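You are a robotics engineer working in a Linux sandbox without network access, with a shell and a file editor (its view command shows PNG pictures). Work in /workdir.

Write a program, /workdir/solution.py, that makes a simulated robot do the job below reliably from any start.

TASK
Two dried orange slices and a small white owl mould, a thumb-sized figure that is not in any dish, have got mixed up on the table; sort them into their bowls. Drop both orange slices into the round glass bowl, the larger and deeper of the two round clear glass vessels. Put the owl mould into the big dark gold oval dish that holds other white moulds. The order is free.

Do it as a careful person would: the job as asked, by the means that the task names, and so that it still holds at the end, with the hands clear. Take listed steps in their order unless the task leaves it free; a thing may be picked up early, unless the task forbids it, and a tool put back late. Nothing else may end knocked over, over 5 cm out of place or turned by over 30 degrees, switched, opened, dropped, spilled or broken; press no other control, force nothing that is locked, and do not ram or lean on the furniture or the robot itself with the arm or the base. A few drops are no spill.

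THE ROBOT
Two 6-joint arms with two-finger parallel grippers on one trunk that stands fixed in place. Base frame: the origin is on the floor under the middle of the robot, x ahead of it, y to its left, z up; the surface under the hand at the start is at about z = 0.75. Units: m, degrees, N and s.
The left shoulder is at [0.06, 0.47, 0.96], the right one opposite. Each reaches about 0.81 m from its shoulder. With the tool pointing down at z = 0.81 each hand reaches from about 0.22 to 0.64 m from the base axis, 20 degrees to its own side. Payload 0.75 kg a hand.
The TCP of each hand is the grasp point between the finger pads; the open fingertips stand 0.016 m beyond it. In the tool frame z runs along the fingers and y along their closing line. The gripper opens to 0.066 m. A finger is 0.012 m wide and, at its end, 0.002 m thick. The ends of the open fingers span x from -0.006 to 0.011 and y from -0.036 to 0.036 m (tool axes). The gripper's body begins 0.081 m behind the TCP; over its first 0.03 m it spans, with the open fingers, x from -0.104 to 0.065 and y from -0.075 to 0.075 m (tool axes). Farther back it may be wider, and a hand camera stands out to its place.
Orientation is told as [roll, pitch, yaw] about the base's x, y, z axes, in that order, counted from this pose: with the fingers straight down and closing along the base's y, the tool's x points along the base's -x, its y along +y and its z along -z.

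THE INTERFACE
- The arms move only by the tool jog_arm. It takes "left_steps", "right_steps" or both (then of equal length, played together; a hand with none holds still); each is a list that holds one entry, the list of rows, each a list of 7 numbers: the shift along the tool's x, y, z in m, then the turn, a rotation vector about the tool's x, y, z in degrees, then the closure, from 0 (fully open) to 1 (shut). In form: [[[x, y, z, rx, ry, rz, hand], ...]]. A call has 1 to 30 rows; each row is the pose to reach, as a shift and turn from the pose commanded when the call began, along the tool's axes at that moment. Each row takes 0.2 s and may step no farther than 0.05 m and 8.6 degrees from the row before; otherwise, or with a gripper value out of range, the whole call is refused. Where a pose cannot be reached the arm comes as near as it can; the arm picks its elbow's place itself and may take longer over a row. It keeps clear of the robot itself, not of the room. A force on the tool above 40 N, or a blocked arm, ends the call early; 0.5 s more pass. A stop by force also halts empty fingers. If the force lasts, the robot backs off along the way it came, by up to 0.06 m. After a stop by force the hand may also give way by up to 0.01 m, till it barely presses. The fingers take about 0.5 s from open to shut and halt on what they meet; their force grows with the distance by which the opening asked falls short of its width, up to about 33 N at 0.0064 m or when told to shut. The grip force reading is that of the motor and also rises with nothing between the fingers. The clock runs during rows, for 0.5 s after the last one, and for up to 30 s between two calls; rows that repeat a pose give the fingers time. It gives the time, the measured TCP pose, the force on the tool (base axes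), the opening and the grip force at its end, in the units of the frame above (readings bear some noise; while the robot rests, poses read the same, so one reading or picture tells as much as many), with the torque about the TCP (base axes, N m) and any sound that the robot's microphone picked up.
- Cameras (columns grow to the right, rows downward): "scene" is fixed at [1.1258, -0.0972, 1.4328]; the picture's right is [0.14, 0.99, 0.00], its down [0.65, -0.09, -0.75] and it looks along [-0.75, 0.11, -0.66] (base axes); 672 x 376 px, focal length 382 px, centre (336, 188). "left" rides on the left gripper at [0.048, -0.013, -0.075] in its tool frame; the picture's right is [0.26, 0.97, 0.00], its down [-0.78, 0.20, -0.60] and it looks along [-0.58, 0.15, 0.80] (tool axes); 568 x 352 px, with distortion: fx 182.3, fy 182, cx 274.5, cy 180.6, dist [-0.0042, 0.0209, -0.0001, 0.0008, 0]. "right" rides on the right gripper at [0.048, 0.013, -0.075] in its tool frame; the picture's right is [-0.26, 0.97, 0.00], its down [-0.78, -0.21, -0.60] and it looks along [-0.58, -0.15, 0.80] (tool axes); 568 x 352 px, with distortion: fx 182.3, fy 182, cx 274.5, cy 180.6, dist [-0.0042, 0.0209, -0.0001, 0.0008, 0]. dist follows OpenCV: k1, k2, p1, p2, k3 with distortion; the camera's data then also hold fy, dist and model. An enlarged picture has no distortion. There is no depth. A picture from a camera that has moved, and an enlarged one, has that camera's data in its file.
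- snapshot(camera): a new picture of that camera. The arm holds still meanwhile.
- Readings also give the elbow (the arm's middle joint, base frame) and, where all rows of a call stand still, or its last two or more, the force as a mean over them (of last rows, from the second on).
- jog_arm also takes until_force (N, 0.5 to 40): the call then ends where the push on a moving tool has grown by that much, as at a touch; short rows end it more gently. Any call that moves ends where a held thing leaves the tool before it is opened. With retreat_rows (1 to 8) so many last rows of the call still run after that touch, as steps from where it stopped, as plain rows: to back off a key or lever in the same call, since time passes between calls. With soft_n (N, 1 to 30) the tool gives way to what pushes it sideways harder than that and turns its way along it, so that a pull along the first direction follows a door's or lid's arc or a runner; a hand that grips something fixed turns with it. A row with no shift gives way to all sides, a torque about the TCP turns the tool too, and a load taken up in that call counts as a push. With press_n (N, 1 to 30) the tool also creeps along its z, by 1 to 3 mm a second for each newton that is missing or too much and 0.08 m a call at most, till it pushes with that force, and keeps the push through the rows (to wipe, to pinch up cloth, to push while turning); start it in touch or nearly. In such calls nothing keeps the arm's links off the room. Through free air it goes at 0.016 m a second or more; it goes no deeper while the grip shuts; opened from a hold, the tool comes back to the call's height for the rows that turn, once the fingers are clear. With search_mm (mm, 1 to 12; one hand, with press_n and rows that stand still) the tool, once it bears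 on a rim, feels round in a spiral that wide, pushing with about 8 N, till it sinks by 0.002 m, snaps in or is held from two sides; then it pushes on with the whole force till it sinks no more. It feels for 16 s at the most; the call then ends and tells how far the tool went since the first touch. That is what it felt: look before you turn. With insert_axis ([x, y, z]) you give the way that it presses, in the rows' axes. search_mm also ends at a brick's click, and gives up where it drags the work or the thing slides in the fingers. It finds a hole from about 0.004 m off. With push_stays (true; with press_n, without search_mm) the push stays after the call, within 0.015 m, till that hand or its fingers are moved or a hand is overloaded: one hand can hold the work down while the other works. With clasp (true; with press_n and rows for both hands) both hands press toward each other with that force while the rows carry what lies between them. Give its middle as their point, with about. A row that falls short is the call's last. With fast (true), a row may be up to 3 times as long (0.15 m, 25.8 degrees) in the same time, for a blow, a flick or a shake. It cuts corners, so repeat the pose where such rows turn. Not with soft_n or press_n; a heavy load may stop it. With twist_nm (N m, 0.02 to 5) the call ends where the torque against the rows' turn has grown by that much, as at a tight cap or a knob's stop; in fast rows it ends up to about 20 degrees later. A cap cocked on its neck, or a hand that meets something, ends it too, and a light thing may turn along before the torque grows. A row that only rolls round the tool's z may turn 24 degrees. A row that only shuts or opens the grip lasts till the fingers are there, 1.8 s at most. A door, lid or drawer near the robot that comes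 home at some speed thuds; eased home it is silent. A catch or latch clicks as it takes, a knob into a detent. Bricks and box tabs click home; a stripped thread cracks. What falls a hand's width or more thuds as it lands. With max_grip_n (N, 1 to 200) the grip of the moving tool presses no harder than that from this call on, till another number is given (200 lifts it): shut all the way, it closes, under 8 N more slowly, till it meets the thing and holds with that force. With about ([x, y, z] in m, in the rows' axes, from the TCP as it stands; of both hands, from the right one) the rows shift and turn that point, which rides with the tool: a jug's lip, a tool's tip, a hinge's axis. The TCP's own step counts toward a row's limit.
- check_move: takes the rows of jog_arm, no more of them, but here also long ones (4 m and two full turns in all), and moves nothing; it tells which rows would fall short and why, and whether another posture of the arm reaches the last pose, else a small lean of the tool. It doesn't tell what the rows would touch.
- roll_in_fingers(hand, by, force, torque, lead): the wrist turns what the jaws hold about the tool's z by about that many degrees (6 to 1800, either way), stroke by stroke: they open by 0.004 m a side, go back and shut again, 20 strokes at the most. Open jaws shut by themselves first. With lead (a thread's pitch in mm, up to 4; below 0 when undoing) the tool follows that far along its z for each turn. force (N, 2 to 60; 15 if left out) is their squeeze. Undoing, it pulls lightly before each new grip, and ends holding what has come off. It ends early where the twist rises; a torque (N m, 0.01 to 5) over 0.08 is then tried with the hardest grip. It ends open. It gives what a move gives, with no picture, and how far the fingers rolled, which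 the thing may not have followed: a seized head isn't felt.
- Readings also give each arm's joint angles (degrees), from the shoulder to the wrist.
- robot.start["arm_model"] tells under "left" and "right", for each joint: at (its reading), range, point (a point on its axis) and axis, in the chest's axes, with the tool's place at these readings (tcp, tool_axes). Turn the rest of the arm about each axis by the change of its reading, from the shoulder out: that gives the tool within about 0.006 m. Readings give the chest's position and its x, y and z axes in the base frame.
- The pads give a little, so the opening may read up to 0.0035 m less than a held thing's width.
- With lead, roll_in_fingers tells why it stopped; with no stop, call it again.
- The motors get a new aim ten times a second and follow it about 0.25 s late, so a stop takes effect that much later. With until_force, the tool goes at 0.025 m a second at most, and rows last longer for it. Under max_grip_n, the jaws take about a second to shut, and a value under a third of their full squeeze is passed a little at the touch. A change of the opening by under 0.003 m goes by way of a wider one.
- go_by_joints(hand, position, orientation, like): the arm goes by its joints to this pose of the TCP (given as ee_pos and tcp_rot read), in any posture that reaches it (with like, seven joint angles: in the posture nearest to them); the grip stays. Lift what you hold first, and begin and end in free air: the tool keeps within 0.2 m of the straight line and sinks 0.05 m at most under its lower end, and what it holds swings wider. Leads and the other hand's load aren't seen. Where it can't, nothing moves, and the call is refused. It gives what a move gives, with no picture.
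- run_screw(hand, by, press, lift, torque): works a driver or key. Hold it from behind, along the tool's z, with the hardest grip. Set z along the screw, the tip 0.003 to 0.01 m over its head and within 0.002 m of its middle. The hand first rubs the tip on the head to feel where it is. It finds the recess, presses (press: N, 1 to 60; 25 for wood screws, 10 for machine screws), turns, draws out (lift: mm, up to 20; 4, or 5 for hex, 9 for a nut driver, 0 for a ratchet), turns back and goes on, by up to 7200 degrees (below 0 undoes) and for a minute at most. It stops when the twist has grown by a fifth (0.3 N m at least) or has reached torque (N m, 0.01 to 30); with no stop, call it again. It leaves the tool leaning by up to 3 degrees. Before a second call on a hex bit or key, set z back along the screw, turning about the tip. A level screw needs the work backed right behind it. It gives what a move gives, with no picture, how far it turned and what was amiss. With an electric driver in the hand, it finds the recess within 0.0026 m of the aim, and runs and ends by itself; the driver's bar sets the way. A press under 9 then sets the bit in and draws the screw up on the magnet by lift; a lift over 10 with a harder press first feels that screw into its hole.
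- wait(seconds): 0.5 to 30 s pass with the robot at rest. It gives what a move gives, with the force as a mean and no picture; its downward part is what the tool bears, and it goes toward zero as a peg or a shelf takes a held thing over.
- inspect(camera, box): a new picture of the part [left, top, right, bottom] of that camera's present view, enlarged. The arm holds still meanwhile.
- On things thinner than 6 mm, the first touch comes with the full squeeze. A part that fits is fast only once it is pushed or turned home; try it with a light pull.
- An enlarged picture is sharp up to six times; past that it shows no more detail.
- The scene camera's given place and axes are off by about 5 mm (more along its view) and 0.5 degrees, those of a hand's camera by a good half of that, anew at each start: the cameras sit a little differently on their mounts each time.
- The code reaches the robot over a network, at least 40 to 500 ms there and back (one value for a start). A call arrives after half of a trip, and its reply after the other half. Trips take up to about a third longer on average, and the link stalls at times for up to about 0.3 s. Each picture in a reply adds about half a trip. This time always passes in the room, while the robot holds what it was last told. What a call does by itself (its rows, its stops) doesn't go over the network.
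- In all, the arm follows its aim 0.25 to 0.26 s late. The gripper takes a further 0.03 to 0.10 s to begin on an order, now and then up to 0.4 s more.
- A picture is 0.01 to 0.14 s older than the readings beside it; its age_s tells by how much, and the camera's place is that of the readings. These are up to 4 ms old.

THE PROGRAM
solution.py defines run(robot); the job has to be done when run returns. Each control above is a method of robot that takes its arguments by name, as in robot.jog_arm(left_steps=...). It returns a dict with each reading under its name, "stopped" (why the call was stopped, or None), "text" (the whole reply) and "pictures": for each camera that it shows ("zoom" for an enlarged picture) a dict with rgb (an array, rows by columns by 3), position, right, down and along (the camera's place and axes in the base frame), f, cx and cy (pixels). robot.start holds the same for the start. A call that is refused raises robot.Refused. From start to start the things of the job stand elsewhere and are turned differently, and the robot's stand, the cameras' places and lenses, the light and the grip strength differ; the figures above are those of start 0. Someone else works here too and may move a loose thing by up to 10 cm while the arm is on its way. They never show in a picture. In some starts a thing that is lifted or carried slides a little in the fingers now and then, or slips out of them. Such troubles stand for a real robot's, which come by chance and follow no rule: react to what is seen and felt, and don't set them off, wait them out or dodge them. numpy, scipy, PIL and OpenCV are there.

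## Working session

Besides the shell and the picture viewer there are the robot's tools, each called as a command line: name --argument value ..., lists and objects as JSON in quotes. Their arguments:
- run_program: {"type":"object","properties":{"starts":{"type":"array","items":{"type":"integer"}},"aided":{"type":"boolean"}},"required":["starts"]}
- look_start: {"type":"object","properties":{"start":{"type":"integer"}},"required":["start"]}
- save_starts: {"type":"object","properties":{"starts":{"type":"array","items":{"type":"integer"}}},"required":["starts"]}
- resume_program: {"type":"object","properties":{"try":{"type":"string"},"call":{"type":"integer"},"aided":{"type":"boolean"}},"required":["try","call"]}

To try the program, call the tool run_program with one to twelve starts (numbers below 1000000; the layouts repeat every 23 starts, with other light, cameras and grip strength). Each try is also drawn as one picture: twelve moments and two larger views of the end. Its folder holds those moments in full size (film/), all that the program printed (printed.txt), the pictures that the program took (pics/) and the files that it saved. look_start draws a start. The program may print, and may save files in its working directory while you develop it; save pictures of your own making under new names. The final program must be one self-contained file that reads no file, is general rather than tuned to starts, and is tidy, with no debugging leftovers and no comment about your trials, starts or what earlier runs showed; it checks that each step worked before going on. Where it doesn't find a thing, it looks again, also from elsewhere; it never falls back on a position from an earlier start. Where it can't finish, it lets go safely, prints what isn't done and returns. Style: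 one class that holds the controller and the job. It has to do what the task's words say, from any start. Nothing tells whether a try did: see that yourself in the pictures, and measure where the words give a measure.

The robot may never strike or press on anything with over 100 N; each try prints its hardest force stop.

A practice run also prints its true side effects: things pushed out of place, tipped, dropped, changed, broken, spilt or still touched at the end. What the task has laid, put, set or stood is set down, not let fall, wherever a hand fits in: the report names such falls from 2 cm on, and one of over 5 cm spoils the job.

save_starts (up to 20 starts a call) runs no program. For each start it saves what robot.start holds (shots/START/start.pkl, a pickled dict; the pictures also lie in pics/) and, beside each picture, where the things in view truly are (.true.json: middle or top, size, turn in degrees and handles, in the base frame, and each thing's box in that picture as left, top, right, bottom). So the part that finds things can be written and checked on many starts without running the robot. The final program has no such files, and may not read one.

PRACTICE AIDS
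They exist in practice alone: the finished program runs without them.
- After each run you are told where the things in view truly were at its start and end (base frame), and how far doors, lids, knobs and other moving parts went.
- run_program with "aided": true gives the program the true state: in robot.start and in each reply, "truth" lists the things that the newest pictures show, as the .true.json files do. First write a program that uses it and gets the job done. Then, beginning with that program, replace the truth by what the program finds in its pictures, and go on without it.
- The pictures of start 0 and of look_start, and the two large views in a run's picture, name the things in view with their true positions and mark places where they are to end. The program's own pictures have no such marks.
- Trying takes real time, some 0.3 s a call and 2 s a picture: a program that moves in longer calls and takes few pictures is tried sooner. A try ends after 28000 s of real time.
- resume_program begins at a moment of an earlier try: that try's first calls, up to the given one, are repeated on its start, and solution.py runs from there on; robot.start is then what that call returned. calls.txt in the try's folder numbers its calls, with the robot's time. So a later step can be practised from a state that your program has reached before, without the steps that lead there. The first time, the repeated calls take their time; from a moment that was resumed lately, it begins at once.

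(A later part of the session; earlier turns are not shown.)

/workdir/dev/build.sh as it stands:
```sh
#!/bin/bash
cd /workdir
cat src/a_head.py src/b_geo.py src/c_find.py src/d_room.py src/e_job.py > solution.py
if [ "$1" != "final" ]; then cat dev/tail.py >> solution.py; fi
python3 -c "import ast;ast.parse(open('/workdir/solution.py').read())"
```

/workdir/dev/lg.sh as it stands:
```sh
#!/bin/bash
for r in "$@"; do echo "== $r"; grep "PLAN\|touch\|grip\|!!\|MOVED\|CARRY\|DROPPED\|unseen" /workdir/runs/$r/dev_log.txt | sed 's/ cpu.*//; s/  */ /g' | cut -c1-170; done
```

```bash
cd /workdir; cat src/d_room.py; sed -n 1,200p src/e_job.py
```

```text
# ---------------------------------------------------------------- room for the hand

ROOM = make_grid((-0.1, 0.95, -0.7, 0.7), 0.002)
MARGINS = np.array([-4, 0, 3, 6, 9, 12, 16, 22]) / 1000
PLATFORM = np.array([[-0.1, -0.62, 0.086], [0.175, -0.62, 0.086], [0.175, 0.62, 0.086], [-0.1, 0.62, 0.086]])


def disc(radius):
    return cv2.getStructuringElement(cv2.MORPH_ELLIPSE, (2 * round(radius / ROOM.step) + 1,) * 2)


def distance_from(cells):
    return cv2.distanceTransform(np.uint8(~cells), cv2.DIST_L2, 5) * ROOM.step


def drawn(body, xy=(0, 0), yaw=0.0):
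    """Heights over the table of a body of tiers."""
    heights = np.zeros(ROOM.shape, np.float32)
    for tier in body:
        cells = (placed(tier, xy, yaw)[:, :2] - ROOM.origin) / ROOM.step
        cv2.fillPoly(heights, [np.rint(16 * cells[:, ::-1]).astype(np.int32)], float(tier[0, 2]), shift=4)
    return heights


def lies_in(xy, outline, thing):
    return cv2.pointPolygonTest(np.float32(placed(outline, thing.xy, thing.yaw)[:, :2]), tuple(map(float, xy)), 0) > 0


def mould_tiers(view, dish):
    """Whatever looks pale on the dish's floor, taken to be as tall as a mould, in the dish's own frame."""
    pale, seen = from_above(view, ROOM, TABLE + 0.003, tone_image(view, "pale", 0.003))
    floor, seen = drawn([DISH_FLOOR + UP], dish.xy, dish.yaw) > 0, seen & np.isfinite(pale)
    bare = np.percentile(pale[floor & seen], 25) if (floor & seen).any() else 0
    taken = cv2.morphologyEx((floor & (~seen | (pale > bare + 0.8))).astype(np.uint8), cv2.MORPH_OPEN, disc(0.004))
    outlines = [cells[:, 0, ::-1] * ROOM.step + ROOM.origin - dish.xy
                for cells in cv2.findContours(taken, cv2.RETR_EXTERNAL, cv2.CHAIN_APPROX_SIMPLE)[0]]
    return [np.c_[outline, np.full(len(outline), 0.045)] @ turn(dish.yaw * UP) for outline in outlines]


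def litter_map(views):
    """How much each cell stands out from the table in most views, as sticks, wicks and pipettes do."""
    ridges = []
    for view in views:
        pale, seen = from_above(view, ROOM, TABLE + 0.007, tone_image(view, "pale", 0.005))
        seen &= np.isfinite(pale)
        pale = np.where(seen, pale, pale[seen].max(initial=0))
        ridges.append(np.ma.array(cv2.morphologyEx(pale, cv2.MORPH_TOPHAT, disc(0.012)), mask=~seen))
    litter = np.interp(np.ma.median(np.ma.stack(ridges), axis=0).filled(0), [0.45, 0.7], [0, 1])
    return cv2.dilate(litter.astype(np.float32), disc(0.006))


def make_room(heights):
    """For each margin, the level that the hand must stay above."""
    grown = [(cv2.dilate if margin >= 0 else cv2.erode)(heights, disc(abs(margin))) for margin in MARGINS]
    return np.stack([np.where(h > 0, TABLE + h + margin, 0) for h, margin in zip(grown, MARGINS)], -1)


def hand_points(opening):
    """Points on the outside of the fingers and the gripper's body, in tool axes."""
    points = []
    for z in np.arange(TIP, -0.075, -0.007):
        front, rear, thick = finger_section(z)
        points += [[x, side * (opening / 2 + out), z] for side in (-1, 1)
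                   for x, out in [(front, 0), (rear, 0), *((x, thick) for x in np.linspace(front, rear, 4))]]
    for x, y in product(np.linspace(-0.104, 0.068, 14), np.linspace(-0.075, 0.075, 12)):
        rim = abs(y) > 0.07 or not -0.1 < x < 0.06
        face = -0.072 if x > 0.025 and abs(y) < 0.04 else -0.081
        points += [[x, y, z] for z in ((face, -0.11, -0.14, -0.17) if rim else (face,))]
    return np.array(points)


def grasp_place(thing, places, rot, floor=TABLE):
    """Where the TCP is when it holds a thing that rests at one of these places.

    A slice is held by the very ends of the fingers, with their lower corners on the floor."""
    feet = np.insert(places, 2, floor, axis=-1)
    if thing.kind == "owl":
        return feet + (0.021 if thing.name == "lying owl" else 0.027) * UP - 0.002 * rot[:, 0]
    bite = rot @ [(TIP_FRONT + TIP_REAR) / 2 - 0.0075 * rot[2, 0], 0, TIP]
    return feet - np.append(bite[:2], min(rot[2] @ [x, 0, TIP] for x in (TIP_FRONT, TIP_REAR)))


def finger_ends(pos, rot):
    """Where the two open fingers come down, for one TCP position or many."""
    return pos[..., None, :] + np.array([[0, -0.028, TIP], [0, 0.028, TIP]]) @ rot.T


def held_points(thing, lean):
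    """Points on the foot and the top of a thing that was grasped with this lean, in tool axes."""
    rot, tier = tool_axes(0, lean), thing.body[0][::2]
    return (np.r_[tier * [1, 1, 0], tier] - grasp_place(thing, np.zeros(2), rot, 0)) @ rot


def clearance(room, points):
    """The widest margin that each set of points keeps."""
    kept = (points[..., 2:] > look_up(room, ROOM, points)).all(-2).sum(-1)
    return np.r_[-0.02, MARGINS][kept]


def tool_axes(heading, lean):
    """Fingers down, leaning toward a heading by so many degrees; the closing line stays level."""
    return Rotation.from_euler("yz", [-lean, heading], degrees=True).as_matrix() @ DOWN


# ---------------------------------------------------------------- the arm

JOINTS = [0, 1, 3, 4, 5, 6]
LINK, WRIST = 0.303, 0.2  # length of the upper arm and the forearm, and from the wrist to the TCP
REACH = 0.58  # from the shoulder to the wrist, with the elbow still bent
PLAY = np.radians([[-0.2, -2.1, -1.1, -0.2, -0.3, -0.3],  # how far a joint's aim leads it going down ...
                   [0.25, -0.1, 0.1, 0.15, 0.3, 0.25]])  # ... and going up in angle


def make_arm(start, hand):
    model, chest = start["arm_model"][hand], np.array(start["chest position"])
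    axes = np.array(model["axis"])[JOINTS]
    return Record(at=np.radians(model["at"])[JOINTS], points=np.array(model["point"])[JOINTS] + chest,
                  axes=axes / np.linalg.norm(axes, axis=1, keepdims=True), tcp=np.array(model["tcp"]) + chest,
                  rot=Rotation.from_matrix(np.array(model["tool_axes"]).T).as_matrix(),
                  shoulder=np.array(model["point"][1]) + chest, aim=None, lead=PLAY.copy(), closure=0.0,
                  error=np.zeros(6), camera=None, load=None)


def forward(arm, angles):
    """The TCP's position and axes at these joint angles, and their Jacobian."""
    rot, shift, axes, points = np.eye(3), np.zeros(3), [], []
    for axis, point, angle in zip(arm.axes, arm.points, angles - arm.at):
        axes.append(rot @ axis)
        points.append(rot @ point + shift)
        step = turn(axis * angle)
        rot, shift = rot @ step, rot @ (point - step @ point) + shift
    pos = rot @ arm.tcp + shift
    return pos, rot @ arm.rot, np.r_[np.cross(axes, pos - np.array(points)).T, np.transpose(axes)]


def inverse(arm, pos, rot, angles):
    """The joint angles near the given ones that reach this pose."""
    for _ in range(40):
        now_pos, now_rot, jacobian = forward(arm, angles)
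        error = np.r_[pos - now_pos, turn_vector(rot @ now_rot.T)]
        if np.abs(error).max() < 1e-5:
            break
        step = np.linalg.solve(jacobian.T @ jacobian + 1e-5 * np.eye(6), jacobian.T @ error)
        angles = angles + step * min(1, 0.2 / np.abs(step).max())
    return angles


def stretch(arm, pos, rot):
    return np.linalg.norm(pos - WRIST * rot[:, 2] - arm.shoulder, axis=-1)


def wrist_is_bent(arm, pos, rot):
    """Whether the tool points clearly lower than the forearm; with the two in line, the wrist cannot follow."""
    out = pos - WRIST * rot[:, 2] - arm.shoulder
    span = np.linalg.norm(out[..., :2], axis=-1)
    forearm = np.arctan2(out[..., 2], span) - np.arccos(np.minimum(np.hypot(span, out[..., 2]) / (2 * LINK), 1))
    return forearm - np.arctan2(rot[2, 2], out[..., :2] @ rot[:2, 2] / span) > np.radians(10)


def within_reach(arm, pos, rot, reach=REACH + 0.008):
    """The position drawn level toward the shoulder as far as the arm needs it."""
    out = pos - WRIST * rot[:, 2] - arm.shoulder
    span = np.sqrt(max(reach ** 2 - out[2] ** 2, 0.01))
    return pos - np.append(out[:2], 0) * max(0, 1 - span / np.linalg.norm(out[:2]))


def bearing(arm, xy):
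    return np.degrees(np.arctan2(*(np.asarray(xy)[:2] - arm.shoulder[:2])[::-1]))


def best_stance(arm, room, spots_for, points, leans, headings=None, penalty=None):
    """The reachable stance that leaves the hand most room; spots_for gives the TCP's choices for its axes."""
    best, spots = Record(cost=np.inf), spots_for(DOWN)
    if not len(spots):
        return best
    ahead = bearing(arm, spots.mean(0))
    turns = np.arange(-90, 91, 7.5) if headings is None else (headings - ahead + 180) % 360 - 180
    for lean, away in product(leans, turns[np.abs(turns) <= 100]):
        rot = tool_axes(ahead + away, lean)
        spots = spots_for(rot)
        far = np.maximum(stretch(arm, spots, rot), stretch(arm, spots + 0.045 * UP, rot))
        reachable = (far < REACH) & wrist_is_bent(arm, spots, rot)
        spots, far = spots[reachable], far[reachable]
        if len(spots):
            gaps = clearance(room, spots[:, None] + points @ rot.T)
            costs = (10 * np.exp(-gaps / 0.006) + (lean / 30) ** 2 + 0.5 * (away / 90) ** 2
                     + 20 * np.maximum(far - 0.55, 0) + (penalty(spots, rot) if penalty else 0))
            k = costs.argmin()
            if costs[k] < best.cost and gaps[k] >= MARGINS[0]:
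                best = Record(cost=costs[k], pos=spots[k], rot=rot, lean=lean, gap=gaps[k])
    return best


def between(start, goal, share):
    """The pose that lies this share of the way from one pose to another."""
    return start[0] + share * (goal[0] - start[0]), turn(share * turn_vector(goal[1] @ start[1].T)) @ start[1]


# ---------------------------------------------------------------- the controller and the job

WORK = (0.17, 0.80, -0.45, 0.45)  # where things are looked for ...
NEAR_WORK = (0.17, 0.68, -0.45, 0.45)  # ... and where they can be in the hands' way
OBSTACLES = ("cup", "bottle", "square glass", "tealight glass")
LOOKS = {"owl": ("standing owl", "standing white-on-white owl", "lying owl"),
         "slice": ("large slice", "small slice", "upturned large slice", "upturned small slice")}
VESSELS = {"owl": "dish", "slice": "bowl"}
COUNTS = {"owl": 1, "slice": 2}
# For each kind: the opening before the grasp, the opening asked for, the range of the held width, the squeeze,
# the heights of the looks before the grasp, and how far it may slide down between the fingers and still be held.
GRASPS = {
    "owl": Record(opening=0.052, shut=0.015, widths=(0.022, 0.036), force=15, looks=(0.06, 0.048), slide=0.03),
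    "slice": Record(opening=0.05, shut=0.028, widths=(0.0295, 0.042), force=5, looks=(0.045, 0.016), slide=0.008),
}
LEANS = (-10, 0, 6, 12, 18, 24, 30, 35)
DETOURS = (-0.48, -0.36, -0.24, -0.12, 0.12, 0.24, 0.36, 0.48)  # to the side, as shares of the way's length
FAR_BOX, NEAR_BOX, TIP_BOX = (132, 0, 416, 176), (62, 0, 488, 264), (190, 96, 360, 202)  # parts of a hand's picture
NEAR_SIGHTS = np.array([(0.18, 0.16, -25), (0.03, -0.04, -35), (0.0, 0.17, -15)])  # x from the middle of the things
WIDE_SIGHTS = np.array([(0.33, 0.33, -15), (0.56, 0.33, -10), (0.52, 0.03, -35)])
RIM = TABLE + 0.072  # of the bowl
RELEASE = 0.014  # how far the fingers open to let go
FRESH_DOUBT = 0.006  # how far off a hand may show the table after a long way
ROUNDS = 16


class Sorter:
    """Controls both arms and does the job.

    Poses are (position, axes) on the map.  A step that has not worked raises RuntimeError."""

    def __init__(self, robot):
        self.robot, self.state = robot, robot.start
        self.arms = {hand: make_arm(robot.start, hand) for hand in SIDE}
        self.scene = self.chart = self.litter = self.room = None
        self.known, self.loose, self.moulds, self.missed, self.tried = {}, [], [], [], []
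        self.wanted, self.lifted = dict(COUNTS), set()

    # ------------------------------------------------------------ readings

    def joints(self, hand):
        return np.radians(self.state[hand + "_joint angles"])[JOINTS]

    def opening(self, hand):
        return self.state[hand + "_gripper_width"]

    def read_pose(self, hand):
        rot = Rotation.from_euler("xyz", self.state[hand + "_tcp_rot"], degrees=True).as_matrix()
        return np.array(self.state[hand + "_ee_pos"]), rot @ DOWN

    def pose(self, hand):
        (pos, rot), error = self.read_pose(hand), self.arms[hand].error
        return pos + error[:3], turn(error[3:]) @ rot

    def holds(self, hand):
        load, squeezes = self.arms[hand].load, self.state[hand + "_gripper_force"] > 1
        return bool(load) and squeezes and load.grasp.widths[0] < self.opening(hand) < load.grasp.widths[1]

    def check_hold(self, hand):
        if not self.holds(hand):
            raise RuntimeError(f"the {self.arms[hand].load.thing.kind} is not between the fingers")

    # ------------------------------------------------------------ moving

    def send(self, hand, aims, **options):
        """Command these joint angles one after the other, as rows of tool steps."""
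        arm, steps = self.arms[hand], []
        for before, aim in zip([arm.aim] + aims, aims):
            (pos, rot, _), (next_pos, next_rot, _) = forward(arm, before), forward(arm, aim)
            size = max(np.linalg.norm(next_pos - pos) / 0.04, np.linalg.norm(turn_vector(rot.T @ next_rot)) / 0.11)
            steps += list(np.linspace(before, aim, int(size) + 2)[1:])
        for part in np.array_split(steps, len(steps) // 30 + 1):
            pos, rot, _ = forward(arm, arm.aim)
            rows = [np.r_[(next_pos - pos) @ rot, np.degrees(turn_vector(rot.T @ next_rot)), arm.closure].tolist()
                    for next_pos, next_rot, _ in (forward(arm, aim) for aim in part)]
            self.state = self.robot.jog_arm(**{hand + "_steps": [rows]}, **options)
            if self.state["stopped"]:
                arm.aim = self.joints(hand)
                raise RuntimeError(f"the {hand} arm was stopped: {self.state['stopped']}")
            if "out of reach" in self.state["text"]:
                arm.aim = self.joints(hand) + PLAY.mean(0)
                raise RuntimeError(f"the {hand} arm fell short of its pose")
            arm.aim = part[-1]

    def glide(self, hand, poses, pace=0.03, may_touch=False):
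        """Go through these poses in straight lines, leading each joint by its play.

        The leads are corrected by where the joints end up, unless a touch may have held them back."""
        arm = self.arms[hand]
        angles = passed = self.joints(hand)
        here, aim, aims = forward(arm, angles)[:2], arm.aim, []
        moved, rising = np.zeros(6, bool), np.zeros(6, int)
        for pos, rot in poses:
            rot = turn(-arm.error[3:]) @ rot
            goal = within_reach(arm, pos - arm.error[:3], rot), rot
            size = max(np.linalg.norm(goal[0] - here[0]), np.linalg.norm(turn_vector(rot @ here[1].T)) / 4)
            for share in np.linspace(0, 1, int(1.4 * size / pace) + 2)[1:]:
                angles = inverse(arm, *between(here, goal, share * share * (3 - 2 * share)), angles)
                moves = np.abs(angles - passed) > 0.001
                moved, rising = moved | moves, np.where(moves, angles > passed, rising)
                aim, passed = np.where(moves, (angles + arm.lead[rising, range(6)], angles), (aim, passed))
                aims.append(aim)
            here = goal
        self.send(hand, aims + [aim] * 2)
        if may_touch:
            moved &= (self.joints(hand) > passed) == rising
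        lead = np.clip(aim - self.joints(hand), *(PLAY[rising, range(6)] + [[-0.025], [0.025]]))
        arm.lead[rising[moved], moved.nonzero()[0]] = lead[moved]

    def settle(self, hand, pos, rot, tolerance=0.002):
        """Go straight to a pose and correct what the hand then lacks."""
        for _ in range(5):
            self.glide(hand, [(pos, rot)], pace=0.015)
            miss = self.pose(hand)[0] - pos
            if np.hypot(*miss[:2]) < tolerance and abs(miss[2]) < 2 * tolerance:
                return
        if np.linalg.norm(miss) > tolerance + 0.006:
            raise RuntimeError(f"the {hand} hand does not get to its place")

    def touch_down(self, hand, pos, rot, leeway):
        """Sink toward a pose until the hand is pushed back or stays behind; above it, only a firm push counts."""
        level = last = self.pose(hand)[0][2] - pos[2]
        forces = []
        while level > -0.022 and last > -0.012:
            level -= max(0.001, level / 4)
            self.glide(hand, [(pos + level * UP, rot)], may_touch=True)
            reached, force = self.pose(hand)[0][2] - pos[2], self.state[hand + "_mean force"][2]
            push = force - np.percentile(forces, 75) if len(forces) > 2 and reached > level else 0
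            halted = forces and last - reached < 0.0006 and (reached < 0.005 or push > 2)
            lag = reached - level if halted else 0
            if max(push / 3, lag / 0.0025) > np.interp(reached, [0.001, 0.005], [1, 3.5]):
                if reached > leeway:
                    raise RuntimeError("something is in the way under the hand")
                return
            last = reached
            forces.append(force)
        raise RuntimeError("nothing was felt under the hand")

    def way_over(self, hand, points, start, via, goal):
        """The poses that take a hand of these points up, across by this pose and down.

        A load stays low while the way is clear, so that it cannot fall far."""
        poses = [between(*ends, share) for ends in ((start, via), (via, goal)) for share in np.linspace(0, 1, 12)]
        heights, hull = np.array([pos[2] for pos, _ in poses]), np.array([pos + points @ rot.T for pos, rot in poses])
        floors = heights + (np.maximum(look_up(self.room[..., -1], ROOM, hull), TABLE + 0.02) - hull[..., 2]).max(1)
        level, low = max(floors[floors > heights], default=TABLE), start[0][2] + 0.015
        climb = max(0, np.argmax(floors > low) - 2) if self.arms[hand].load else 0
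        middle, last = len(poses) // 2, len(poses) - 1
        marks = [(k, low) for k in sorted({0, min(middle, climb), climb}) if climb]
        marks += [(k, max(heights[k], level)) for k in sorted({climb, max(middle, climb), last})]
        return [(np.append(poses[k][0][:2], z), poses[k][1]) for k, z in marks] + [goal]

    def hazard_map(self):
        """Where a load must not fall: on things, on litter, or beyond the part of the table where things have stood."""
        stood = [thing.xy for thing in [*self.known.values(), *self.loose]] + [end[:2] for end in self.tried]
        table = drawn([np.insert(cv2.convexHull(np.float32(stood))[:, 0], 2, 1, axis=1)])
        others = [thing for thing in self.known.values() if thing.kind not in VESSELS.values()]
        taken = np.any([drawn(thing.body, thing.xy, thing.yaw) for thing in others] + [self.litter > 0.5], 0)
        return np.maximum(np.interp(distance_from(taken), [0.012, 0.038], [1, 0]),
                          np.interp(distance_from(table > 0), [0.015, 0.06], [0, 1]))

    def choose_way(self, hand, start, goal):
        """The way that is short and low, and takes a load over the fewest hazards."""
        arm, points, hazard = self.arms[hand], hand_points(self.opening(hand)), np.zeros(ROOM.shape)
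        if arm.load:
            has_slid = self.opening(hand) < arm.load.width - 0.0015
            points = np.r_[points, arm.load.points + [0, 0, arm.load.grasp.slide * has_slid]]
            hazard = self.hazard_map()

        def cost(way):
            poses = [between(*ends, share) for ends in zip([start] + way, way) for share in np.linspace(0, 1, 12)]
            places = np.array([pos for pos, _ in poses])
            risk = 2 * (places[:, 2] - TABLE) + look_up(hazard, ROOM, places)
            awkward = sum(not wrist_is_bent(arm, *pose) for pose in poses)
            return np.linalg.norm(np.diff(places, axis=0), axis=1) @ risk[1:] + 0.02 * awkward

        middle, half_turned = between(start, goal, 0.5)
        outward = (middle - arm.shoulder) * [1, 1, 0]
        if half_turned[:, 0] @ outward > 0.5 * np.linalg.norm(outward):
            half_turned = turn(np.pi * UP) @ half_turned
        vias = [middle + detour * np.cross(UP, goal[0] - start[0]) for detour in DETOURS]
        vias = [middle] + [via for via in vias
                           if via[0] > min(start[0][0], goal[0][0], 0.25) and stretch(arm, via, half_turned) < REACH]
        return min((self.way_over(hand, points, start, (via, half_turned), goal) for via in vias), key=cost)

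    def travel(self, hand, pos, rot):
        loaded = self.arms[hand].load
        self.glide(hand, self.choose_way(hand, self.pose(hand), (pos, rot)), pace=0.025 if loaded else 0.04)
        if loaded:
            self.check_hold(hand)

    def grip(self, hand, opening, force=200):
        arm = self.arms[hand]
        arm.closure = 1 - min(opening / FULL_OPENING, 1)
        self.send(hand, [arm.aim] * 5, max_grip_n=force)

    def tuck(self, hand, aside=False):
        """Put the hand where it is out of the cameras' way, or out of the other hand's."""
```

```bash
cd /workdir; sed -n 200,620p src/e_job.py
```

```text
        """Put the hand where it is out of the cameras' way, or out of the other hand's."""
        arm, side = self.arms[hand], SIDE[hand]
        pos = np.array([0.27, 0.52 * side, 1.08] if aside else [0.14, 0.25 * side, 1.06])
        rot = tool_axes(0 if aside else -60 * side, 0)
        if arm.aim is not None:
            if np.linalg.norm(self.read_pose(hand)[0] - pos) < 0.04:
                return
            self.travel(hand, pos, rot)
        angles = Rotation.from_matrix(rot @ DOWN).as_euler("xyz", degrees=True)
        self.state = self.robot.go_by_joints(hand=hand, position=pos.tolist(), orientation=angles.tolist())
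        arm.aim, arm.lead = inverse(arm, pos, rot, self.joints(hand)), PLAY.copy()

    # ------------------------------------------------------------ looking

    def picture(self, camera, box):
        return make_view(self.robot.inspect(camera=camera, box=[int(edge) for edge in box])["pictures"]["zoom"])

    def look_scene(self, area):
        """The scene camera's view of an area, joined from enlarged parts."""
        whole = make_view(self.robot.start["pictures"]["scene"])
        size = np.array(whole.mask.shape[::-1])
        pixels = np.clip(project(whole, list(product(area[:2], area[2:], (TABLE, TABLE + 0.04)))), 0, size)
        part = size / 3
        low = np.minimum(pixels.min(0), size - part)
        high = np.maximum(pixels.max(0) - part, low)
        counts = np.ceil((high - low) / (part - 2)).astype(int) + 1
        corners = product(*map(np.linspace, low, high, counts))
        view = join_tiles([self.picture("scene", [*corner, *(corner + part)]) for corner in corners])
        return altered(view, pos=self.scene.pos, rot=self.scene.rot) if self.scene else view

    def without_candle(self, view):
        hide(view, placed(lathe((11, 60), (11, 300)), self.known["candle"].xy), 0.004)
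        return view

    def map_table(self):
        """Draw the map anew from the scene camera's view of the whole table; give that view."""
        scene = self.look_scene(WORK)
        self.known["candle"] = find([scene], "candle", WORK)[0]
        self.chart = make_chart(self.without_candle(scene))
        return scene

    def locate_camera(self, hand):
        view, (pos, rot) = self.picture(hand, TIP_BOX), self.read_pose(hand)
        self.arms[hand].camera = camera_place(altered(view, pos=(view.pos - pos) @ rot, rot=rot.T @ view.rot))

    def hand_picture(self, hand, box):
        """The hand's view as the readings place it, without the fingers and what they hold."""
        view, (pos, rot), arm = self.picture(hand, box), self.read_pose(hand), self.arms[hand]
        if arm.camera is not None:
            view.pos = pos + rot @ arm.camera
        for part in finger_corners(self.opening(hand)) + ([arm.load.points] if arm.load else []):
            hide(view, pos + part @ rot.T, 0.04)
        return view

    def place_view(self, hand, view, tcp, doubt):
        """Match a hand's view to the map, and take from that how far the hand is from its readings."""
        arm = self.arms[hand]
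        guess = shifted(view, arm.error, tcp)
        for wider in (doubt, 0.015) if doubt == FRESH_DOUBT else (doubt,):
            fitted = register(guess, tcp + arm.error[:3], self.chart, wider)
            if fitted:
                arm.error = np.r_[arm.error[:3] + fitted.change[:3], turn_vector(fitted.rot @ view.rot.T)]
                return fitted
        return guess

    def look(self, hand, doubt):
        return self.place_view(hand, self.hand_picture(hand, NEAR_BOX), self.read_pose(hand)[0], doubt)

    def look_around(self, sights):
        """Pictures from above by both hands, each as (hand, view as read, TCP as read).

        A sight is the x, y and heading for the left hand; the right one mirrors it."""
        pictures = []
        for hand, side in SIDE.items():
            for ahead, aside, heading in sights:
                for lean in range(5, 45, 5):
                    rot = tool_axes(heading * side, lean)
                    sight, camera = rot @ [-0.19, 0, 0.98], rot @ [0.048, -0.013 * side, -0.075]
                    pos = on_plane(np.array([ahead, aside * side, TABLE]), sight, 1.05 + camera[2]) - camera
                    if stretch(self.arms[hand], pos, rot) < 0.565:
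                        break
                self.travel(hand, pos, rot)
                if self.arms[hand].camera is None and self.arms[hand].closure == 0:
                    self.locate_camera(hand)
                pictures.append((hand, self.hand_picture(hand, FAR_BOX), self.read_pose(hand)[0]))
            self.tuck(hand)
        return pictures

    # ------------------------------------------------------------ keeping track of the things

    def draw_room(self, without=None):
        things = [thing for thing in [*self.known.values(), *self.loose] if thing is not without]
        bodies = [drawn(thing.body + self.moulds * (thing.kind == "dish"), thing.xy, thing.yaw) for thing in things]
        self.room = make_room(np.max([drawn([PLATFORM])] + bodies, 0))

    def stands_free(self, thing):
        return not any(lies_in(thing.xy, other.body[0], other) for other in self.known.values()
                       if other.name != thing.name)

    def find_again(self, thing, views, reach=0.012):
        """Tell whether the views show a thing within this reach of where it was, and if so, note its place."""
        names = [name for name in LOOKS.get(thing.kind, [thing.name]) if ("lying" in name) == ("lying" in thing.name)]
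        matches = find_any(views, names, around(thing.xy, reach))
        if thing.kind == "dish" and score_in_place(views, thing) > 0.75 * max([1] + [match.score for match in matches]):
            return True
        for match in sorted(matches, key=lambda match: distance(match, thing)):
            faint = thing.score >= 1 and match.score > 0.6 and distance(match, thing) < 0.004
            if (faint or match.score >= 1) and self.stands_free(match):
                thing.xy, thing.yaw = match.xy, thing.yaw + (match.yaw - thing.yaw + np.pi / 2) % np.pi - np.pi / 2
                return True
        return False

    def has_moved(self, thing, view=None):
        """Find a thing again in a hand's view, or a vessel with the scene camera; tell whether it has moved."""
        before = thing.xy
        if not (view and self.find_again(thing, [view])):
            if thing.kind in VESSELS.values():
                view = self.without_candle(self.look_scene(around(before, 0.2)))
            if not any(self.find_again(thing, [view], reach) for reach in (0.012, 0.12)):
                self.missed.append(altered(thing))
                raise RuntimeError(f"the {thing.kind} is not seen where it was")
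        return np.linalg.norm(thing.xy - before) > 0.007

    def owl_is_in_dish(self, scene):
        """Whether something pale has joined the moulds in the dish."""
        dish = self.known["dish"]
        now, before = (drawn(moulds, dish.xy, dish.yaw) for moulds in (mould_tiers(scene, dish), self.moulds))
        return ((now > 0) & (cv2.dilate(before, disc(0.006)) == 0)).sum() * ROOM.step ** 2 > 0.0005

    def can_be_loose(self, match):
        """Whether a match stands free, within an arm's reach, and not where close looks have found nothing."""
        misses = sum(other.kind == match.kind and distance(other, match) < 0.015 for other in self.missed)
        span = min(np.linalg.norm(match.xy - arm.shoulder[:2]) for arm in self.arms.values())
        return self.stands_free(match) and span < REACH + 0.12 and misses < 2

    def count_loose(self, kind):
        return sum(thing.kind == kind for thing in self.loose)

    def find_loose(self, views, least):
        """Find what is still to be sorted; tell whether that is just what was expected.

        What is expected counts from the score `least` on, a slice beyond that only if it is sure."""
        if "owl" in self.lifted and "dish" in self.known and self.owl_is_in_dish(views[0]):
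            self.wanted["owl"] = 0
        self.loose = []
        for kind in ("owl", "slice") if self.wanted["owl"] else ("slice",):
            matches = [match for match in find_any(views, LOOKS[kind], WORK) if self.can_be_loose(match)]
            self.loose += [match for rank, match in enumerate(matches[:COUNTS[kind]])
                           if match.score >= (least if rank < self.wanted[kind] else 1)]
        return all(self.count_loose(kind) == count for kind, count in self.wanted.items())

    def find_fixture(self, name, views, area):
        """Find a vessel or an obstacle: where it was, or else anywhere in the area."""
        if name in self.known and self.find_again(self.known[name], views):
            return
        self.known.pop(name, None)
        matches = [match for match in find(views, name, area) if match.score >= 1 and self.stands_free(match)]
        if matches:
            self.known[name] = matches[0]
            if name == "dish":
                self.moulds = mould_tiers(views[0], matches[0])

    def survey(self, scene):
        """Add the hands' views to the scene camera's, correct the map by them, and find all that stands there."""
        self.draw_room()
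        slices = [thing.xy[0] for thing in find_any([scene], LOOKS["slice"][:2], WORK) if thing.score >= 1]
        middle = np.clip(np.mean(slices), 0.27, 0.42) if slices else 0.35
        pictures = self.look_around(NEAR_SIGHTS + [middle, 0, 0])
        if self.scene is None:
            sightings = [(hand, view, tcp, register(view, tcp, self.chart, 0.015)) for hand, view, tcp in pictures]
            self.scene = adjust_scene(scene, [sighting for sighting in sightings if sighting[3]])
            scene = self.map_table()
        views = [scene] + [self.place_view(*picture, 0.015) for picture in pictures]
        self.find_fixture("dish", [scene], WORK)
        self.find_fixture("bowl", views, WORK)
        for name in OBSTACLES:
            self.find_fixture(name, views, NEAR_WORK)
        self.litter = litter_map(views)
        return views

    def take_stock(self, thorough):
        """See how things stand: with the scene camera, and if that leaves a doubt, with the hands' too."""
        for hand in SIDE:
            self.tuck(hand)
        scene = self.map_table()
        if thorough or not (all([self.find_again(self.known[name], [scene]) for name in self.known if name != "candle"])
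                            and self.find_loose([scene], 1)):
            views = self.survey(scene)
            if not self.find_loose(views, 0.75) and not self.loose:
                self.draw_room()
                views += [self.place_view(*picture, 0.015) for picture in self.look_around(WIDE_SIGHTS)]
                self.find_loose(views, 0.75)
        self.draw_room()

    # ------------------------------------------------------------ planning

    def stance_at(self, hand, thing, places, points, leans, headings=None):
        """The best stance for taking this thing from one of these places on the table, or for leaving it there.

        The fingers keep off litter, and off the spots where they have already tried to grasp."""
        def penalty(spots, rot):
            ends = finger_ends(spots, rot)
            again = sum(np.exp(-((ends - end)[..., :2] ** 2).sum(-1) / 0.012 ** 2) for end in self.tried)
            snags = (look_up(self.litter, ROOM, ends) + again).sum(1)
            return 1.5 * snags + 5 * rot[2, 0] ** 2 * (thing.kind == "slice")

        return best_stance(self.arms[hand], self.room, lambda rot: grasp_place(thing, places, rot), points, leans,
                           headings, penalty)

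    def free_places(self, places):
        """Those of the places that have the most room around them."""
        gaps = np.minimum(look_up(distance_from(self.room[..., 1] > 0), ROOM, places), 0.05)
        best = np.argsort(-gaps)[:40]
        return places[best[gaps[best] > 0.018]]

    def plan_bowl(self, hand, thing):
        points, places = hand_points(0.046), self.known["bowl"].xy[None]
        return best_stance(self.arms[hand], self.room, lambda rot: grasp_place(thing, places, rot, RIM + 0.004),
                           points[points[:, 2] < -0.02], LEANS[1:])

    def plan_dish(self, hand, thing, lean):
        dish = self.known["dish"]
        places = lattice(np.arange(-0.1, 0.11, 0.006))[:, :2] + dish.xy
        places = self.free_places(places[[lies_in(xy, DISH_FLOOR, dish) for xy in places]])
        return best_stance(self.arms[hand], self.room, lambda rot: grasp_place(thing, places, rot),
                           np.r_[hand_points(0.03 + RELEASE), held_points(thing, lean)], [lean])

    def plan_relay(self, hand, thing, lean):
        """A clear place on the table, toward the thing's vessel, that both hands reach with ease."""
        toward = self.known[VESSELS[thing.kind]].xy - thing.xy
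        places = np.array([thing.xy + share * toward + [ahead, 0]
                           for share, ahead in product(np.linspace(0.1, 0.9, 17), np.linspace(0, 0.1, 6))])
        near = np.linalg.norm(places[:, None] - [arm.shoulder[:2] for arm in self.arms.values()], axis=2).max(1) < 0.61
        clean = look_up(cv2.dilate(self.litter, disc(0.025)), ROOM, places) < 0.9
        points = np.r_[hand_points(GRASPS[thing.kind].opening), held_points(thing, lean)]
        return self.stance_at(hand, thing, self.free_places(places[near & clean]), points, [lean])

    def plan(self, thing):
        """The hand, the grasp and the end of the way for a thing: its vessel, or the other hand's reach."""
        if VESSELS[thing.kind] not in self.known:
            raise RuntimeError(f"the {VESSELS[thing.kind]} is not found")
        self.draw_room(without=thing)
        headings = np.degrees(thing.yaw) + np.array([-6, 0, 6, 174, 180, 186]) if thing.name == "lying owl" else None
        points, plans = hand_points(GRASPS[thing.kind].opening), []
        for hand in SIDE:
            drop = self.plan_bowl(hand, thing) if thing.kind == "slice" else None
            for lean in LEANS:
                grasp = self.stance_at(hand, thing, thing.xy[None], points, [lean], headings)
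                if np.isfinite(grasp.cost):
                    end = drop or self.plan_dish(hand, thing, lean)
                    plans.append(Record(hand=hand, grasp=grasp, end=end, relay=False, cost=grasp.cost + end.cost))
        if min([plan.cost for plan in plans], default=0) > 8:
            for plan in list(plans):
                end = self.plan_relay(plan.hand, thing, plan.grasp.lean)
                plans.append(altered(plan, end=end, relay=True, cost=plan.grasp.cost + end.cost + 5))
        plans = [plan for plan in plans if np.isfinite(plan.cost)]
        if not plans:
            raise RuntimeError(f"no hand can take the {thing.kind} to its place")
        return min(plans, key=lambda plan: plan.cost)

    # ------------------------------------------------------------ the steps

    def approach(self, thing):
        """Come down over a thing with open fingers, following it if it is moved; give the plan."""
        grasp = GRASPS[thing.kind]
        for _ in range(5):
            plan = self.plan(thing)
            hand, rot = plan.hand, plan.grasp.rot
            for other, side in SIDE.items():
                if other != hand:
                    self.tuck(other, aside=np.linalg.norm(thing.xy - [0.14, 0.25 * side]) < 0.3)
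            self.arms[hand].closure = 1 - grasp.opening / FULL_OPENING
            self.draw_room()
            self.travel(hand, plan.grasp.pos - 0.14 * rot[:, 2], rot)
            if self.has_moved(thing, self.look(hand, FRESH_DOUBT)):
                continue
            for move, above, doubt in zip((self.travel, self.settle), grasp.looks, (0.002, 0.001)):
                move(hand, grasp_place(thing, thing.xy, rot) + above * UP, rot)
                if self.has_moved(thing, self.look(hand, doubt)):
                    self.rise(hand)
                    break
            else:
                return plan
        raise RuntimeError(f"the {thing.kind} does not stay in its place")

    def pick(self, thing, hand, stance):
        arm, grasp, rot = self.arms[hand], GRASPS[thing.kind], stance.rot
        pos = grasp_place(thing, thing.xy, rot)
        self.tried += list(finger_ends(pos, rot))
        if thing.kind == "slice":
            for _ in range(3):
                self.settle(hand, pos + 0.006 * UP, rot, 0.0012)
                self.touch_down(hand, pos, rot, 0.005)
                if np.linalg.norm((self.pose(hand)[0] - pos)[:2]) < 0.0025:
                    break
        else:
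            for above in (0.022, 0.0):
                self.settle(hand, pos + above * UP, rot)
        self.grip(hand, grasp.shut, grasp.force)
        for above in (-0.001, 0.0, 0.001):
            if self.opening(hand) > grasp.widths[1]:  # the fingers bear too hard on the table to slide
                self.glide(hand, [(pos + above * UP, rot)] * 2, may_touch=True)
        here = self.pose(hand)[0]
        arm.load = Record(thing=thing, grasp=grasp, points=held_points(thing, stance.lean), home=(here, rot),
                          offset=(here - pos) * UP, width=self.opening(hand))
        self.check_hold(hand)
        self.loose = [other for other in self.loose if other is not thing]
        self.lifted.add(thing.kind)
        self.draw_room()
        self.glide(hand, [(here + 0.025 * UP, rot)], pace=0.01)
        self.check_hold(hand)

    def rise(self, hand):
        pos, rot = self.pose(hand)
        self.glide(hand, [(pos + 0.07 * UP, rot)], pace=0.015)

    def let_go(self, hand):
        self.grip(hand, self.opening(hand) + RELEASE)
        self.arms[hand].load = None
        self.rise(hand)

    def set_down(self, hand, pos, rot):
        """Lower what the hand holds until it rests, and leave it there."""
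        slide = self.arms[hand].load.grasp.slide
        self.settle(hand, pos + (slide + 0.008) * UP, rot, 0.003)
        self.check_hold(hand)
        self.touch_down(hand, pos, rot, slide)
        self.let_go(hand)

    def put_on_table(self, hand, pos, rot):
        self.travel(hand, pos + 0.05 * UP, rot)
        self.look(hand, 0.003)
        self.set_down(hand, pos, rot)

    def drop_into_bowl(self, hand):
        bowl, load = self.known["bowl"], self.arms[hand].load
        for _ in range(5):
            self.draw_room()
            stance = self.plan_bowl(hand, load.thing)
            if not np.isfinite(stance.cost):
                raise RuntimeError("the bowl is out of this hand's reach")
            rot = stance.rot
            self.travel(hand, stance.pos - 0.08 * rot[:, 2], rot)
            if self.has_moved(bowl, self.look(hand, 0.002)):
                continue
            self.settle(hand, grasp_place(load.thing, bowl.xy, rot, RIM + 0.035), rot, 0.003)
            if self.has_moved(bowl, self.look(hand, 0.001)):
                continue
            for above in (0.018, 0.004):
                self.settle(hand, grasp_place(load.thing, bowl.xy, rot, RIM + above) + load.offset, rot)
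            self.check_hold(hand)
            self.let_go(hand)
            matches = find_any([self.look(hand, 0.001)], LOOKS["slice"], around(bowl.xy, 0.012))
            if not any(match.score > 0.5 and distance(match, bowl) < 0.02 for match in matches):
                raise RuntimeError("the slice is not seen in the bowl")
            self.wanted["slice"] = max(0, self.wanted["slice"] - 1)
            return
        raise RuntimeError("the bowl does not stay in its place")

    def put_into_dish(self, hand, lean):
        load = self.arms[hand].load
        for _ in range(5):
            self.draw_room()
            stance = self.plan_dish(hand, load.thing, lean)
            if not np.isfinite(stance.cost):
                raise RuntimeError("this hand finds no room in the dish")
            self.travel(hand, stance.pos + 0.055 * UP, stance.rot)
            if not self.has_moved(self.known["dish"]):
                return self.set_down(hand, stance.pos + load.offset, stance.rot)
        raise RuntimeError("the dish does not stay in its place")

    def sort(self, thing):
        plan = self.approach(thing)
        self.pick(thing, plan.hand, plan.grasp)
        if plan.relay:
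            self.put_on_table(plan.hand, plan.end.pos + self.arms[plan.hand].load.offset, plan.end.rot)
        elif thing.kind == "slice":
            self.drop_into_bowl(plan.hand)
        else:
            self.put_into_dish(plan.hand, plan.grasp.lean)

    def recover(self):
        """Put back what a hand still holds, and lift the hands."""
        self.state = self.robot.wait(seconds=1)
        for hand, arm in self.arms.items():
            with suppress(Exception):
                if self.holds(hand):
                    self.put_on_table(hand, *arm.load.home)
            with suppress(Exception):
                if arm.load:
                    self.let_go(hand)
                elif self.pose(hand)[0][2] < TABLE + 0.12:
                    self.rise(hand)
            arm.load = None

    def run(self):
        setbacks = 0
        for count in range(ROUNDS + 1):
            try:
                self.take_stock(thorough=not count or setbacks > 0)
                if not self.loose or count == ROUNDS:
                    break
                self.sort(self.loose[setbacks // 3 % len(self.loose)])
                setbacks = 0
            except Exception as setback:
                print("Looking again:", setback)
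                setbacks += 1
                self.recover()
        for kind, vessel in VESSELS.items():
            count = max(self.wanted[kind], self.count_loose(kind))
            if count:
                print(f"Not done: {count} {kind} not seen to go into the {vessel}.")


def run(robot):
    Sorter(robot).run()
```

```bash
cd /workdir; dev/lg.sh 028_start49 028_start60 028_start52
```

```text
== 028_start49
[ 32 48.0] PLAN standing_owl(368,111 y0 s1.62) left pos[369.2 109.6 778.6] lean18 gap22 cost0.6 head-49 -> pos[641.8 220.3 778.6] lean18 gap16 cost1.5 head-21
[ 36 91.8] unseen standing_owl(368,111 y0 s1.62) standing_white-on-white_owl(384,100 y0 s0.20)
[ 36 91.8] unseen standing_owl(368,111 y0 s1.62) standing_white-on-white_owl(384,100 y0 s0.20)
[ 36 91.8] spot standing_owl(429,105 y0 s1.62) MOVED standing_owl(429,105 y0 s1.10) standing_owl(328,24 y0 s0.81) standing_white-on-white_owl(481,156 y0 s0.71)
[ 37 95.5] PLAN standing_owl(429,105 y0 s1.62) left pos[430.7 104.3 778.8] lean24 gap0 cost10.7 head-22 -> pos[659.5 231.9 778.8] lean24 gap16 cost1.7 head-36
[ 49 118.3] grip 0.015 w29.1 f13.1
[ 50 120.5] CARRY [433. 105. 891.] [546. 169. 891.] [659. 232. 891.] [659. 232. 834.]
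[ 75 160.1] touch [659.5 231.9 779.7] miss[-0.6 0.9 -4.2] rot[0.2 0.4 0.1] F[-13.4 4.7 6.9] w29.1
[ 76 162.2] grip 0.0431 w43.0 f0.1
[ 85 172.7] PLAN large_slice(313,-48 y0 s1.59) right pos[314.7 -44.6 767. ] lean0 gap22 cost0.3 head59 -> pos[ 347.8 -168.6 843. ] lean0 gap22 cost0.3 head46
[101 206.9] touch [315.2 -44.6 767. ] miss[ 0.6 1.9 -0.5] rot[ 0.7 -0.3 -0.2] F[-1.2 -0.4 4.9] w50.0
[102 209.9] grip 0.028 w35.0 f2.4
[103 212.1] CARRY [316. -47. 797.] [317. -53. 797.] [317. -53. 861.] [ 332. -108. 861.] [ 348. -169. 923.] [ 348. -169. 923.]
[106 219.6] !! glide RuntimeError('test drop') [0.043, 0.0287]
[106 219.6] !! travel RuntimeError('test drop') [0.043, 0.0287]
[106 219.6] !! drop_into_bowl RuntimeError('test drop') [0.043, 0.0287]
[108 223.5] grip 0.0427 w42.7 f0.0
[133 275.3] PLAN large_slice(328,-110 y0 s1.92) right pos[ 327.2 -104.9 767. ] lean-10 gap6 cost4.1 head105 -> pos[ 347.8 -169.1 843. ] lean0 gap22 cost0.3 head46
[148 316.0] touch [ 326.7 -104.9 767. ] miss[-1. 0.2 -0.2] rot[-0.1 0.1 -0.2] F[-5. -7.7 6.6] w50.2
[149 319.4] grip 0.028 w35.6 f3.2
[150 321.5] CARRY [ 327. -106. 863.] [ 307. -148. 863.] [ 348. -169. 923.] [ 348. -169. 923.]
[153 328.9] !! glide RuntimeError('test drop') [0.043, 0.0272]
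[153 328.9] !! travel RuntimeError('test drop') [0.043, 0.0272]
[153 328.9] !! drop_into_bowl RuntimeError('test drop') [0.043, 0.0272]
[155 332.9] grip 0.0412 w41.5 f0.1
[180 384.5] PLAN small_slice(330,22 y0 s1.80) right pos[330.7 24.1 767.8] lean6 gap22 cost0.4 head61 -> pos[ 343.8 -170.1 843. ] lean0 gap22 cost0.3 head46
[199 433.9] touch [330.7 24.6 767.8] miss[ 0. -0.8 -0.6] rot[-0.3 0. 0. ] F[-11.2 -19.4 8.4] w50.5
[200 437.4] grip 0.028 w32.6 f2.7
[201 440.1] CARRY [331. 22. 799.] [302. -50. 799.] [302. -50. 835.] [291. -77. 854.] [ 344. -170. 923.] [ 344. -170. 923.]
[208 455.5] grip 0.0457 w45.3 f0.1
[210 458.2] DROPPED upturned_small_slice(338,-175 y0 s1.56)
== 028_start60
[ 38 38.5] PLAN standing_owl(313,68 y0 s1.62) left pos[314. 66.8 778.4] lean12 gap22 cost0.4 head-58 -> pos[587.7 178. 778.4] lean12 gap12 cost1.8 head-29
[ 48 87.8] grip 0.015 w29.4 f13.0
[ 49 89.6] CARRY [313. 68. 815.] [424. 189. 815.] [424. 189. 865.] [424. 189. 865.] [588. 178. 865.] [588. 178. 833.]
[ 69 114.6] touch [587.7 178. 779.4] miss[-0.4 1. 1.3] rot[-0. 0.4 -0.3] F[-10.2 5.5 6. ] w29.4
[ 70 116.2] grip 0.0434 w43.4 f0.1
[ 82 124.9] PLAN large_slice(264,-61 y0 s1.64) right pos[266.8 -60.8 767. ] lean0 gap16 cost0.9 head3 -> pos[ 426.2 -210.6 843. ] lean0 gap22 cost0.3 head35
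[101 155.9] touch [267.3 -60.8 767. ] miss[ 0.8 0.4 -1. ] rot[ 0.1 -0.2 0.3] F[-4.1 -7.2 4.8] w50.0
[102 158.8] grip 0.028 w34.7 f3.2
[103 160.6] CARRY [269. -61. 807.] [ 294. -192. 807.] [ 306. -194. 807.] [ 306. -194. 864.] [ 426. -211. 923.] [ 426. -211. 923.]
[106 167.3] !! glide RuntimeError('test drop') [0.0434, 0.0275]
[106 167.3] !! travel RuntimeError('test drop') [0.0434, 0.0275]
[106 167.3] !! drop_into_bowl RuntimeError('test drop') [0.0434, 0.0275]
[108 170.6] grip 0.0415 w41.2 f0.0
[136 212.2] PLAN large_slice(304,-193 y0 s1.85) right pos[ 302.4 -189.8 767. ] lean0 gap12 cost1.6 head108 -> pos[ 426.2 -210.6 843. ] lean0 gap22 cost0.3 head35
[154 249.7] touch [ 302.9 -190.3 767. ] miss[ 1.5 0.9 -1.9] rot[ 0.2 -0.1 0.3] F[ 4.7 6.1 11.6] w50.5
[155 253.2] grip 0.028 w38.1 f3.3
[156 255.0] CARRY [ 303. -190. 869.] [ 367. -186. 869.] [ 426. -211. 923.] [ 426. -211. 923.]
[159 262.2] !! glide RuntimeError('test drop') [0.0434, 0.0282]
[159 262.2] !! travel RuntimeError('test drop') [0.0434, 0.0282]
[159 262.2] !! drop_into_bowl RuntimeError('test drop') [0.0434, 0.0282]
[161 265.6] grip 0.0422 w41.7 f0.0
[189 307.0] PLAN small_slice(283,-153 y0 s1.66) right pos[ 286.3 -152.9 767. ] lean0 gap22 cost0.5 head2 -> pos[ 429.7 -208.1 843. ] lean0 gap22 cost0.3 head35
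[204 342.9] touch [ 286.3 -152.9 767. ] miss[ 0.1 0.2 -1.3] rot[ 0. -0. 0.3] F[-2.4 -3.5 8.5] w49.9
[205 346.1] grip 0.028 w35.1 f2.7
[206 347.9] CARRY [ 287. -153. 805.] [ 332. -249. 805.] [ 332. -249. 857.] [ 430. -208. 923.] [ 430. -208. 923.]
[213 360.2] grip 0.0465 w46.4 f0.0
[215 362.5] DROPPED small_slice(428,-212 y0 s1.39)
[226 367.6] !! plan RuntimeError('no hand can take the slice to its place') [0.0434, 0.0464]
[252 409.2] PLAN large_slice(344,-190 y0 s1.12) right pos[ 345. -190.7 768.4] lean12 gap22 cost0.8 head-8 -> pos[ 429.7 -207.6 843. ] lean0 gap22 cost0.3 head35
[268 446.1] touch [ 343.5 -191.2 768.4] miss[-0.7 0.9 -1.8] rot[ 0.1 0.1 -0.1] F[-2.5 -2. 9.5] w50.5
[269 448.7] grip 0.028 w37.1 f2.2
[270 451.0] CARRY [ 343. -190. 873.] [ 386. -199. 873.] [ 430. -208. 923.] [ 430. -208. 923.]
[277 463.3] grip 0.0489 w48.6 f0.1
[279 465.7] DROPPED large_slice(425,-211 y0 s1.44)
== 028_start52
[ 38 41.5] PLAN standing_owl(398,205 y0 s1.62) left pos[399.5 203.8 778.6] lean18 gap22 cost0.6 head-38 -> pos[635.8 218.8 778.6] lean18 gap16 cost1.4 head-22
[ 42 82.9] unseen standing_owl(397,206 y0 s1.62) standing_white-on-white_owl(392,212 y0 s0.31)
[ 42 82.9] unseen standing_owl(397,206 y0 s1.62) standing_white-on-white_owl(392,212 y0 s0.31)
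[ 42 82.9] spot standing_owl(340,186 y0 s1.62) MOVED standing_owl(340,186 y0 s1.19) standing_white-on-white_owl(324,74 y0 s0.78) standing_owl(513,144 y0 s0.64)
[ 43 86.3] PLAN standing_owl(340,186 y0 s1.62) left pos[341.3 184.7 778.6] lean18 gap22 cost0.6 head-45 -> pos[635.8 218.8 778.6] lean18 gap16 cost1.4 head-22
[ 52 100.7] grip 0.015 w29.0 f14.7
[ 53 102.6] CARRY [341. 183. 815.] [445. 222. 815.] [445. 222. 866.] [484. 236. 866.] [636. 219. 866.] [636. 219. 834.]
[ 77 134.2] touch [635.8 218.8 778. ] miss[ 4. -2.1 2.5] rot[-0.2 -0.8 0.1] F[-4.9 2.6 3.8] w29.0
[ 78 136.5] grip 0.043000000000000003 w43.0 f0.1
[ 90 146.1] PLAN large_slice(320,72 y0 s1.66) right pos[320.6 72.8 768.4] lean12 gap22 cost0.9 head64 -> pos[ 405. -171.8 843. ] lean0 gap22 cost0.3 head41
[105 177.5] touch [321.1 72.3 768.4] miss[0.3 0.5 0.2] rot[ 0. -0. 0.3] F[3. 7.5 2.4] w50.0
[106 179.9] grip 0.028 w34.5 f3.7
[107 181.9] CARRY [320. 69. 800.] [305. -72. 800.] [314. -81. 800.] [314. -81. 860.] [ 405. -172. 923.] [ 405. -172. 923.]
[110 190.1] !! glide RuntimeError('test drop') [0.043, 0.0273]
[110 190.1] !! travel RuntimeError('test drop') [0.043, 0.0273]
[110 190.1] !! drop_into_bowl RuntimeError('test drop') [0.043, 0.0273]
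[112 193.6] grip 0.0413 w41.3 f0.0
[142 243.4] PLAN large_slice(330,-104 y0 s1.96) right pos[ 328.4 -100.9 767. ] lean0 gap16 cost1.2 head128 -> pos[ 405.5 -171.8 843. ] lean0 gap22 cost0.3 head41
[159 283.9] touch [ 328.4 -100.9 767. ] miss[ 0.8 0.5 -1.4] rot[-0.1 0. -0. ] F[-3. -4. 9.] w49.8
[160 286.3] grip 0.028 w37.4 f2.7
[161 288.7] CARRY [ 330. -101. 869.] [ 351. -154. 869.] [ 406. -172. 923.] [ 406. -172. 923.]
[164 297.4] !! glide RuntimeError('test drop') [0.043, 0.0277]
[164 297.4] !! travel RuntimeError('test drop') [0.043, 0.0277]
[164 297.4] !! drop_into_bowl RuntimeError('test drop') [0.043, 0.0277]
[166 300.7] grip 0.0417 w41.5 f0.2
[194 345.2] PLAN large_slice(290,-126 y0 s1.96) right pos[ 292.2 -122.5 767. ] lean-10 gap16 cost1.5 head56 -> pos[ 403.5 -173.3 843. ] lean0 gap22 cost0.3 head41
[206 375.0] touch [ 292.2 -122.5 767. ] miss[1.2 0.2 1.7] rot[0.3 0.1 0.3] F[-2.4 -5.2 3.4] w49.5
[207 377.6] grip 0.028 w27.6 f0.5
[207 377.6] !! check_hold RuntimeError('the slice is not between the fingers') [0.043, 0.0276]
[209 381.1] grip 0.0416 w41.8 f0.1
[237 425.1] PLAN small_slice(304,-73 y0 s1.88) right pos[305.4 -69.9 767. ] lean0 gap22 cost0.4 head66 -> pos[ 403.5 -173.8 843. ] lean0 gap22 cost0.3 head40
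[254 464.2] touch [305.4 -69.9 767. ] miss[-0.3 -0.7 -1.4] rot[-0.2 0.1 -0.1] F[2.9 7. 7.8] w49.6
[255 467.6] grip 0.028 w32.5 f4.7
[256 469.5] CARRY [306. -71. 804.] [319. -85. 804.] [319. -85. 861.] [ 355. -122. 861.] [ 404. -174. 923.] [ 404. -174. 923.]
[263 482.3] grip 0.046099999999999995 w46.3 f0.1
[265 484.8] DROPPED small_slice(398,-175 y0 s1.40)
[276 490.3] PLAN large_slice(290,-128 y0 s1.66) right pos[ 292.8 -127.3 767. ] lean0 gap22 cost0.5 head3 -> pos[ 403. -173.8 843. ] lean0 gap22 cost0.3 head41
[293 521.3] touch [ 293.3 -126.8 767. ] miss[0.4 1.6 1.2] rot[ 0.2 -0.2 0.1] F[-0.8 -2.1 5.6] w50.2
[294 524.3] grip 0.028 w33.1 f4.6
[295 526.2] CARRY [ 295. -124. 808.] [ 306. -152. 808.] [ 306. -152. 861.] [ 325. -201. 861.] [ 403. -174. 923.] [ 403. -174. 923.]
[302 538.9] grip 0.047099999999999996 w46.9 f0.1
[304 541.4] DROPPED large_slice(408,-185 y0 s1.53)
```

```bash
cd /workdir; cp -r src dev/src_v7; dev/build.sh final; tail -5 solution.py; wc -l solution.py; md5sum solution.py; grep -n "open(\|pickle\|dev_\|import " solution.py
```

```text
                print(f"Not done: {count} {kind} not seen to go into the {vessel}.")


def run(robot):
    Sorter(robot).run()
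1284 solution.py
b487967e7825729728da5813f69ff71a  solution.py
8:from contextlib import suppress
9:from itertools import product
10:from types import SimpleNamespace as Record
12:import cv2
13:import numpy as np
14:from scipy.optimize import least_squares
15:from scipy.spatial.transform import Rotation
```

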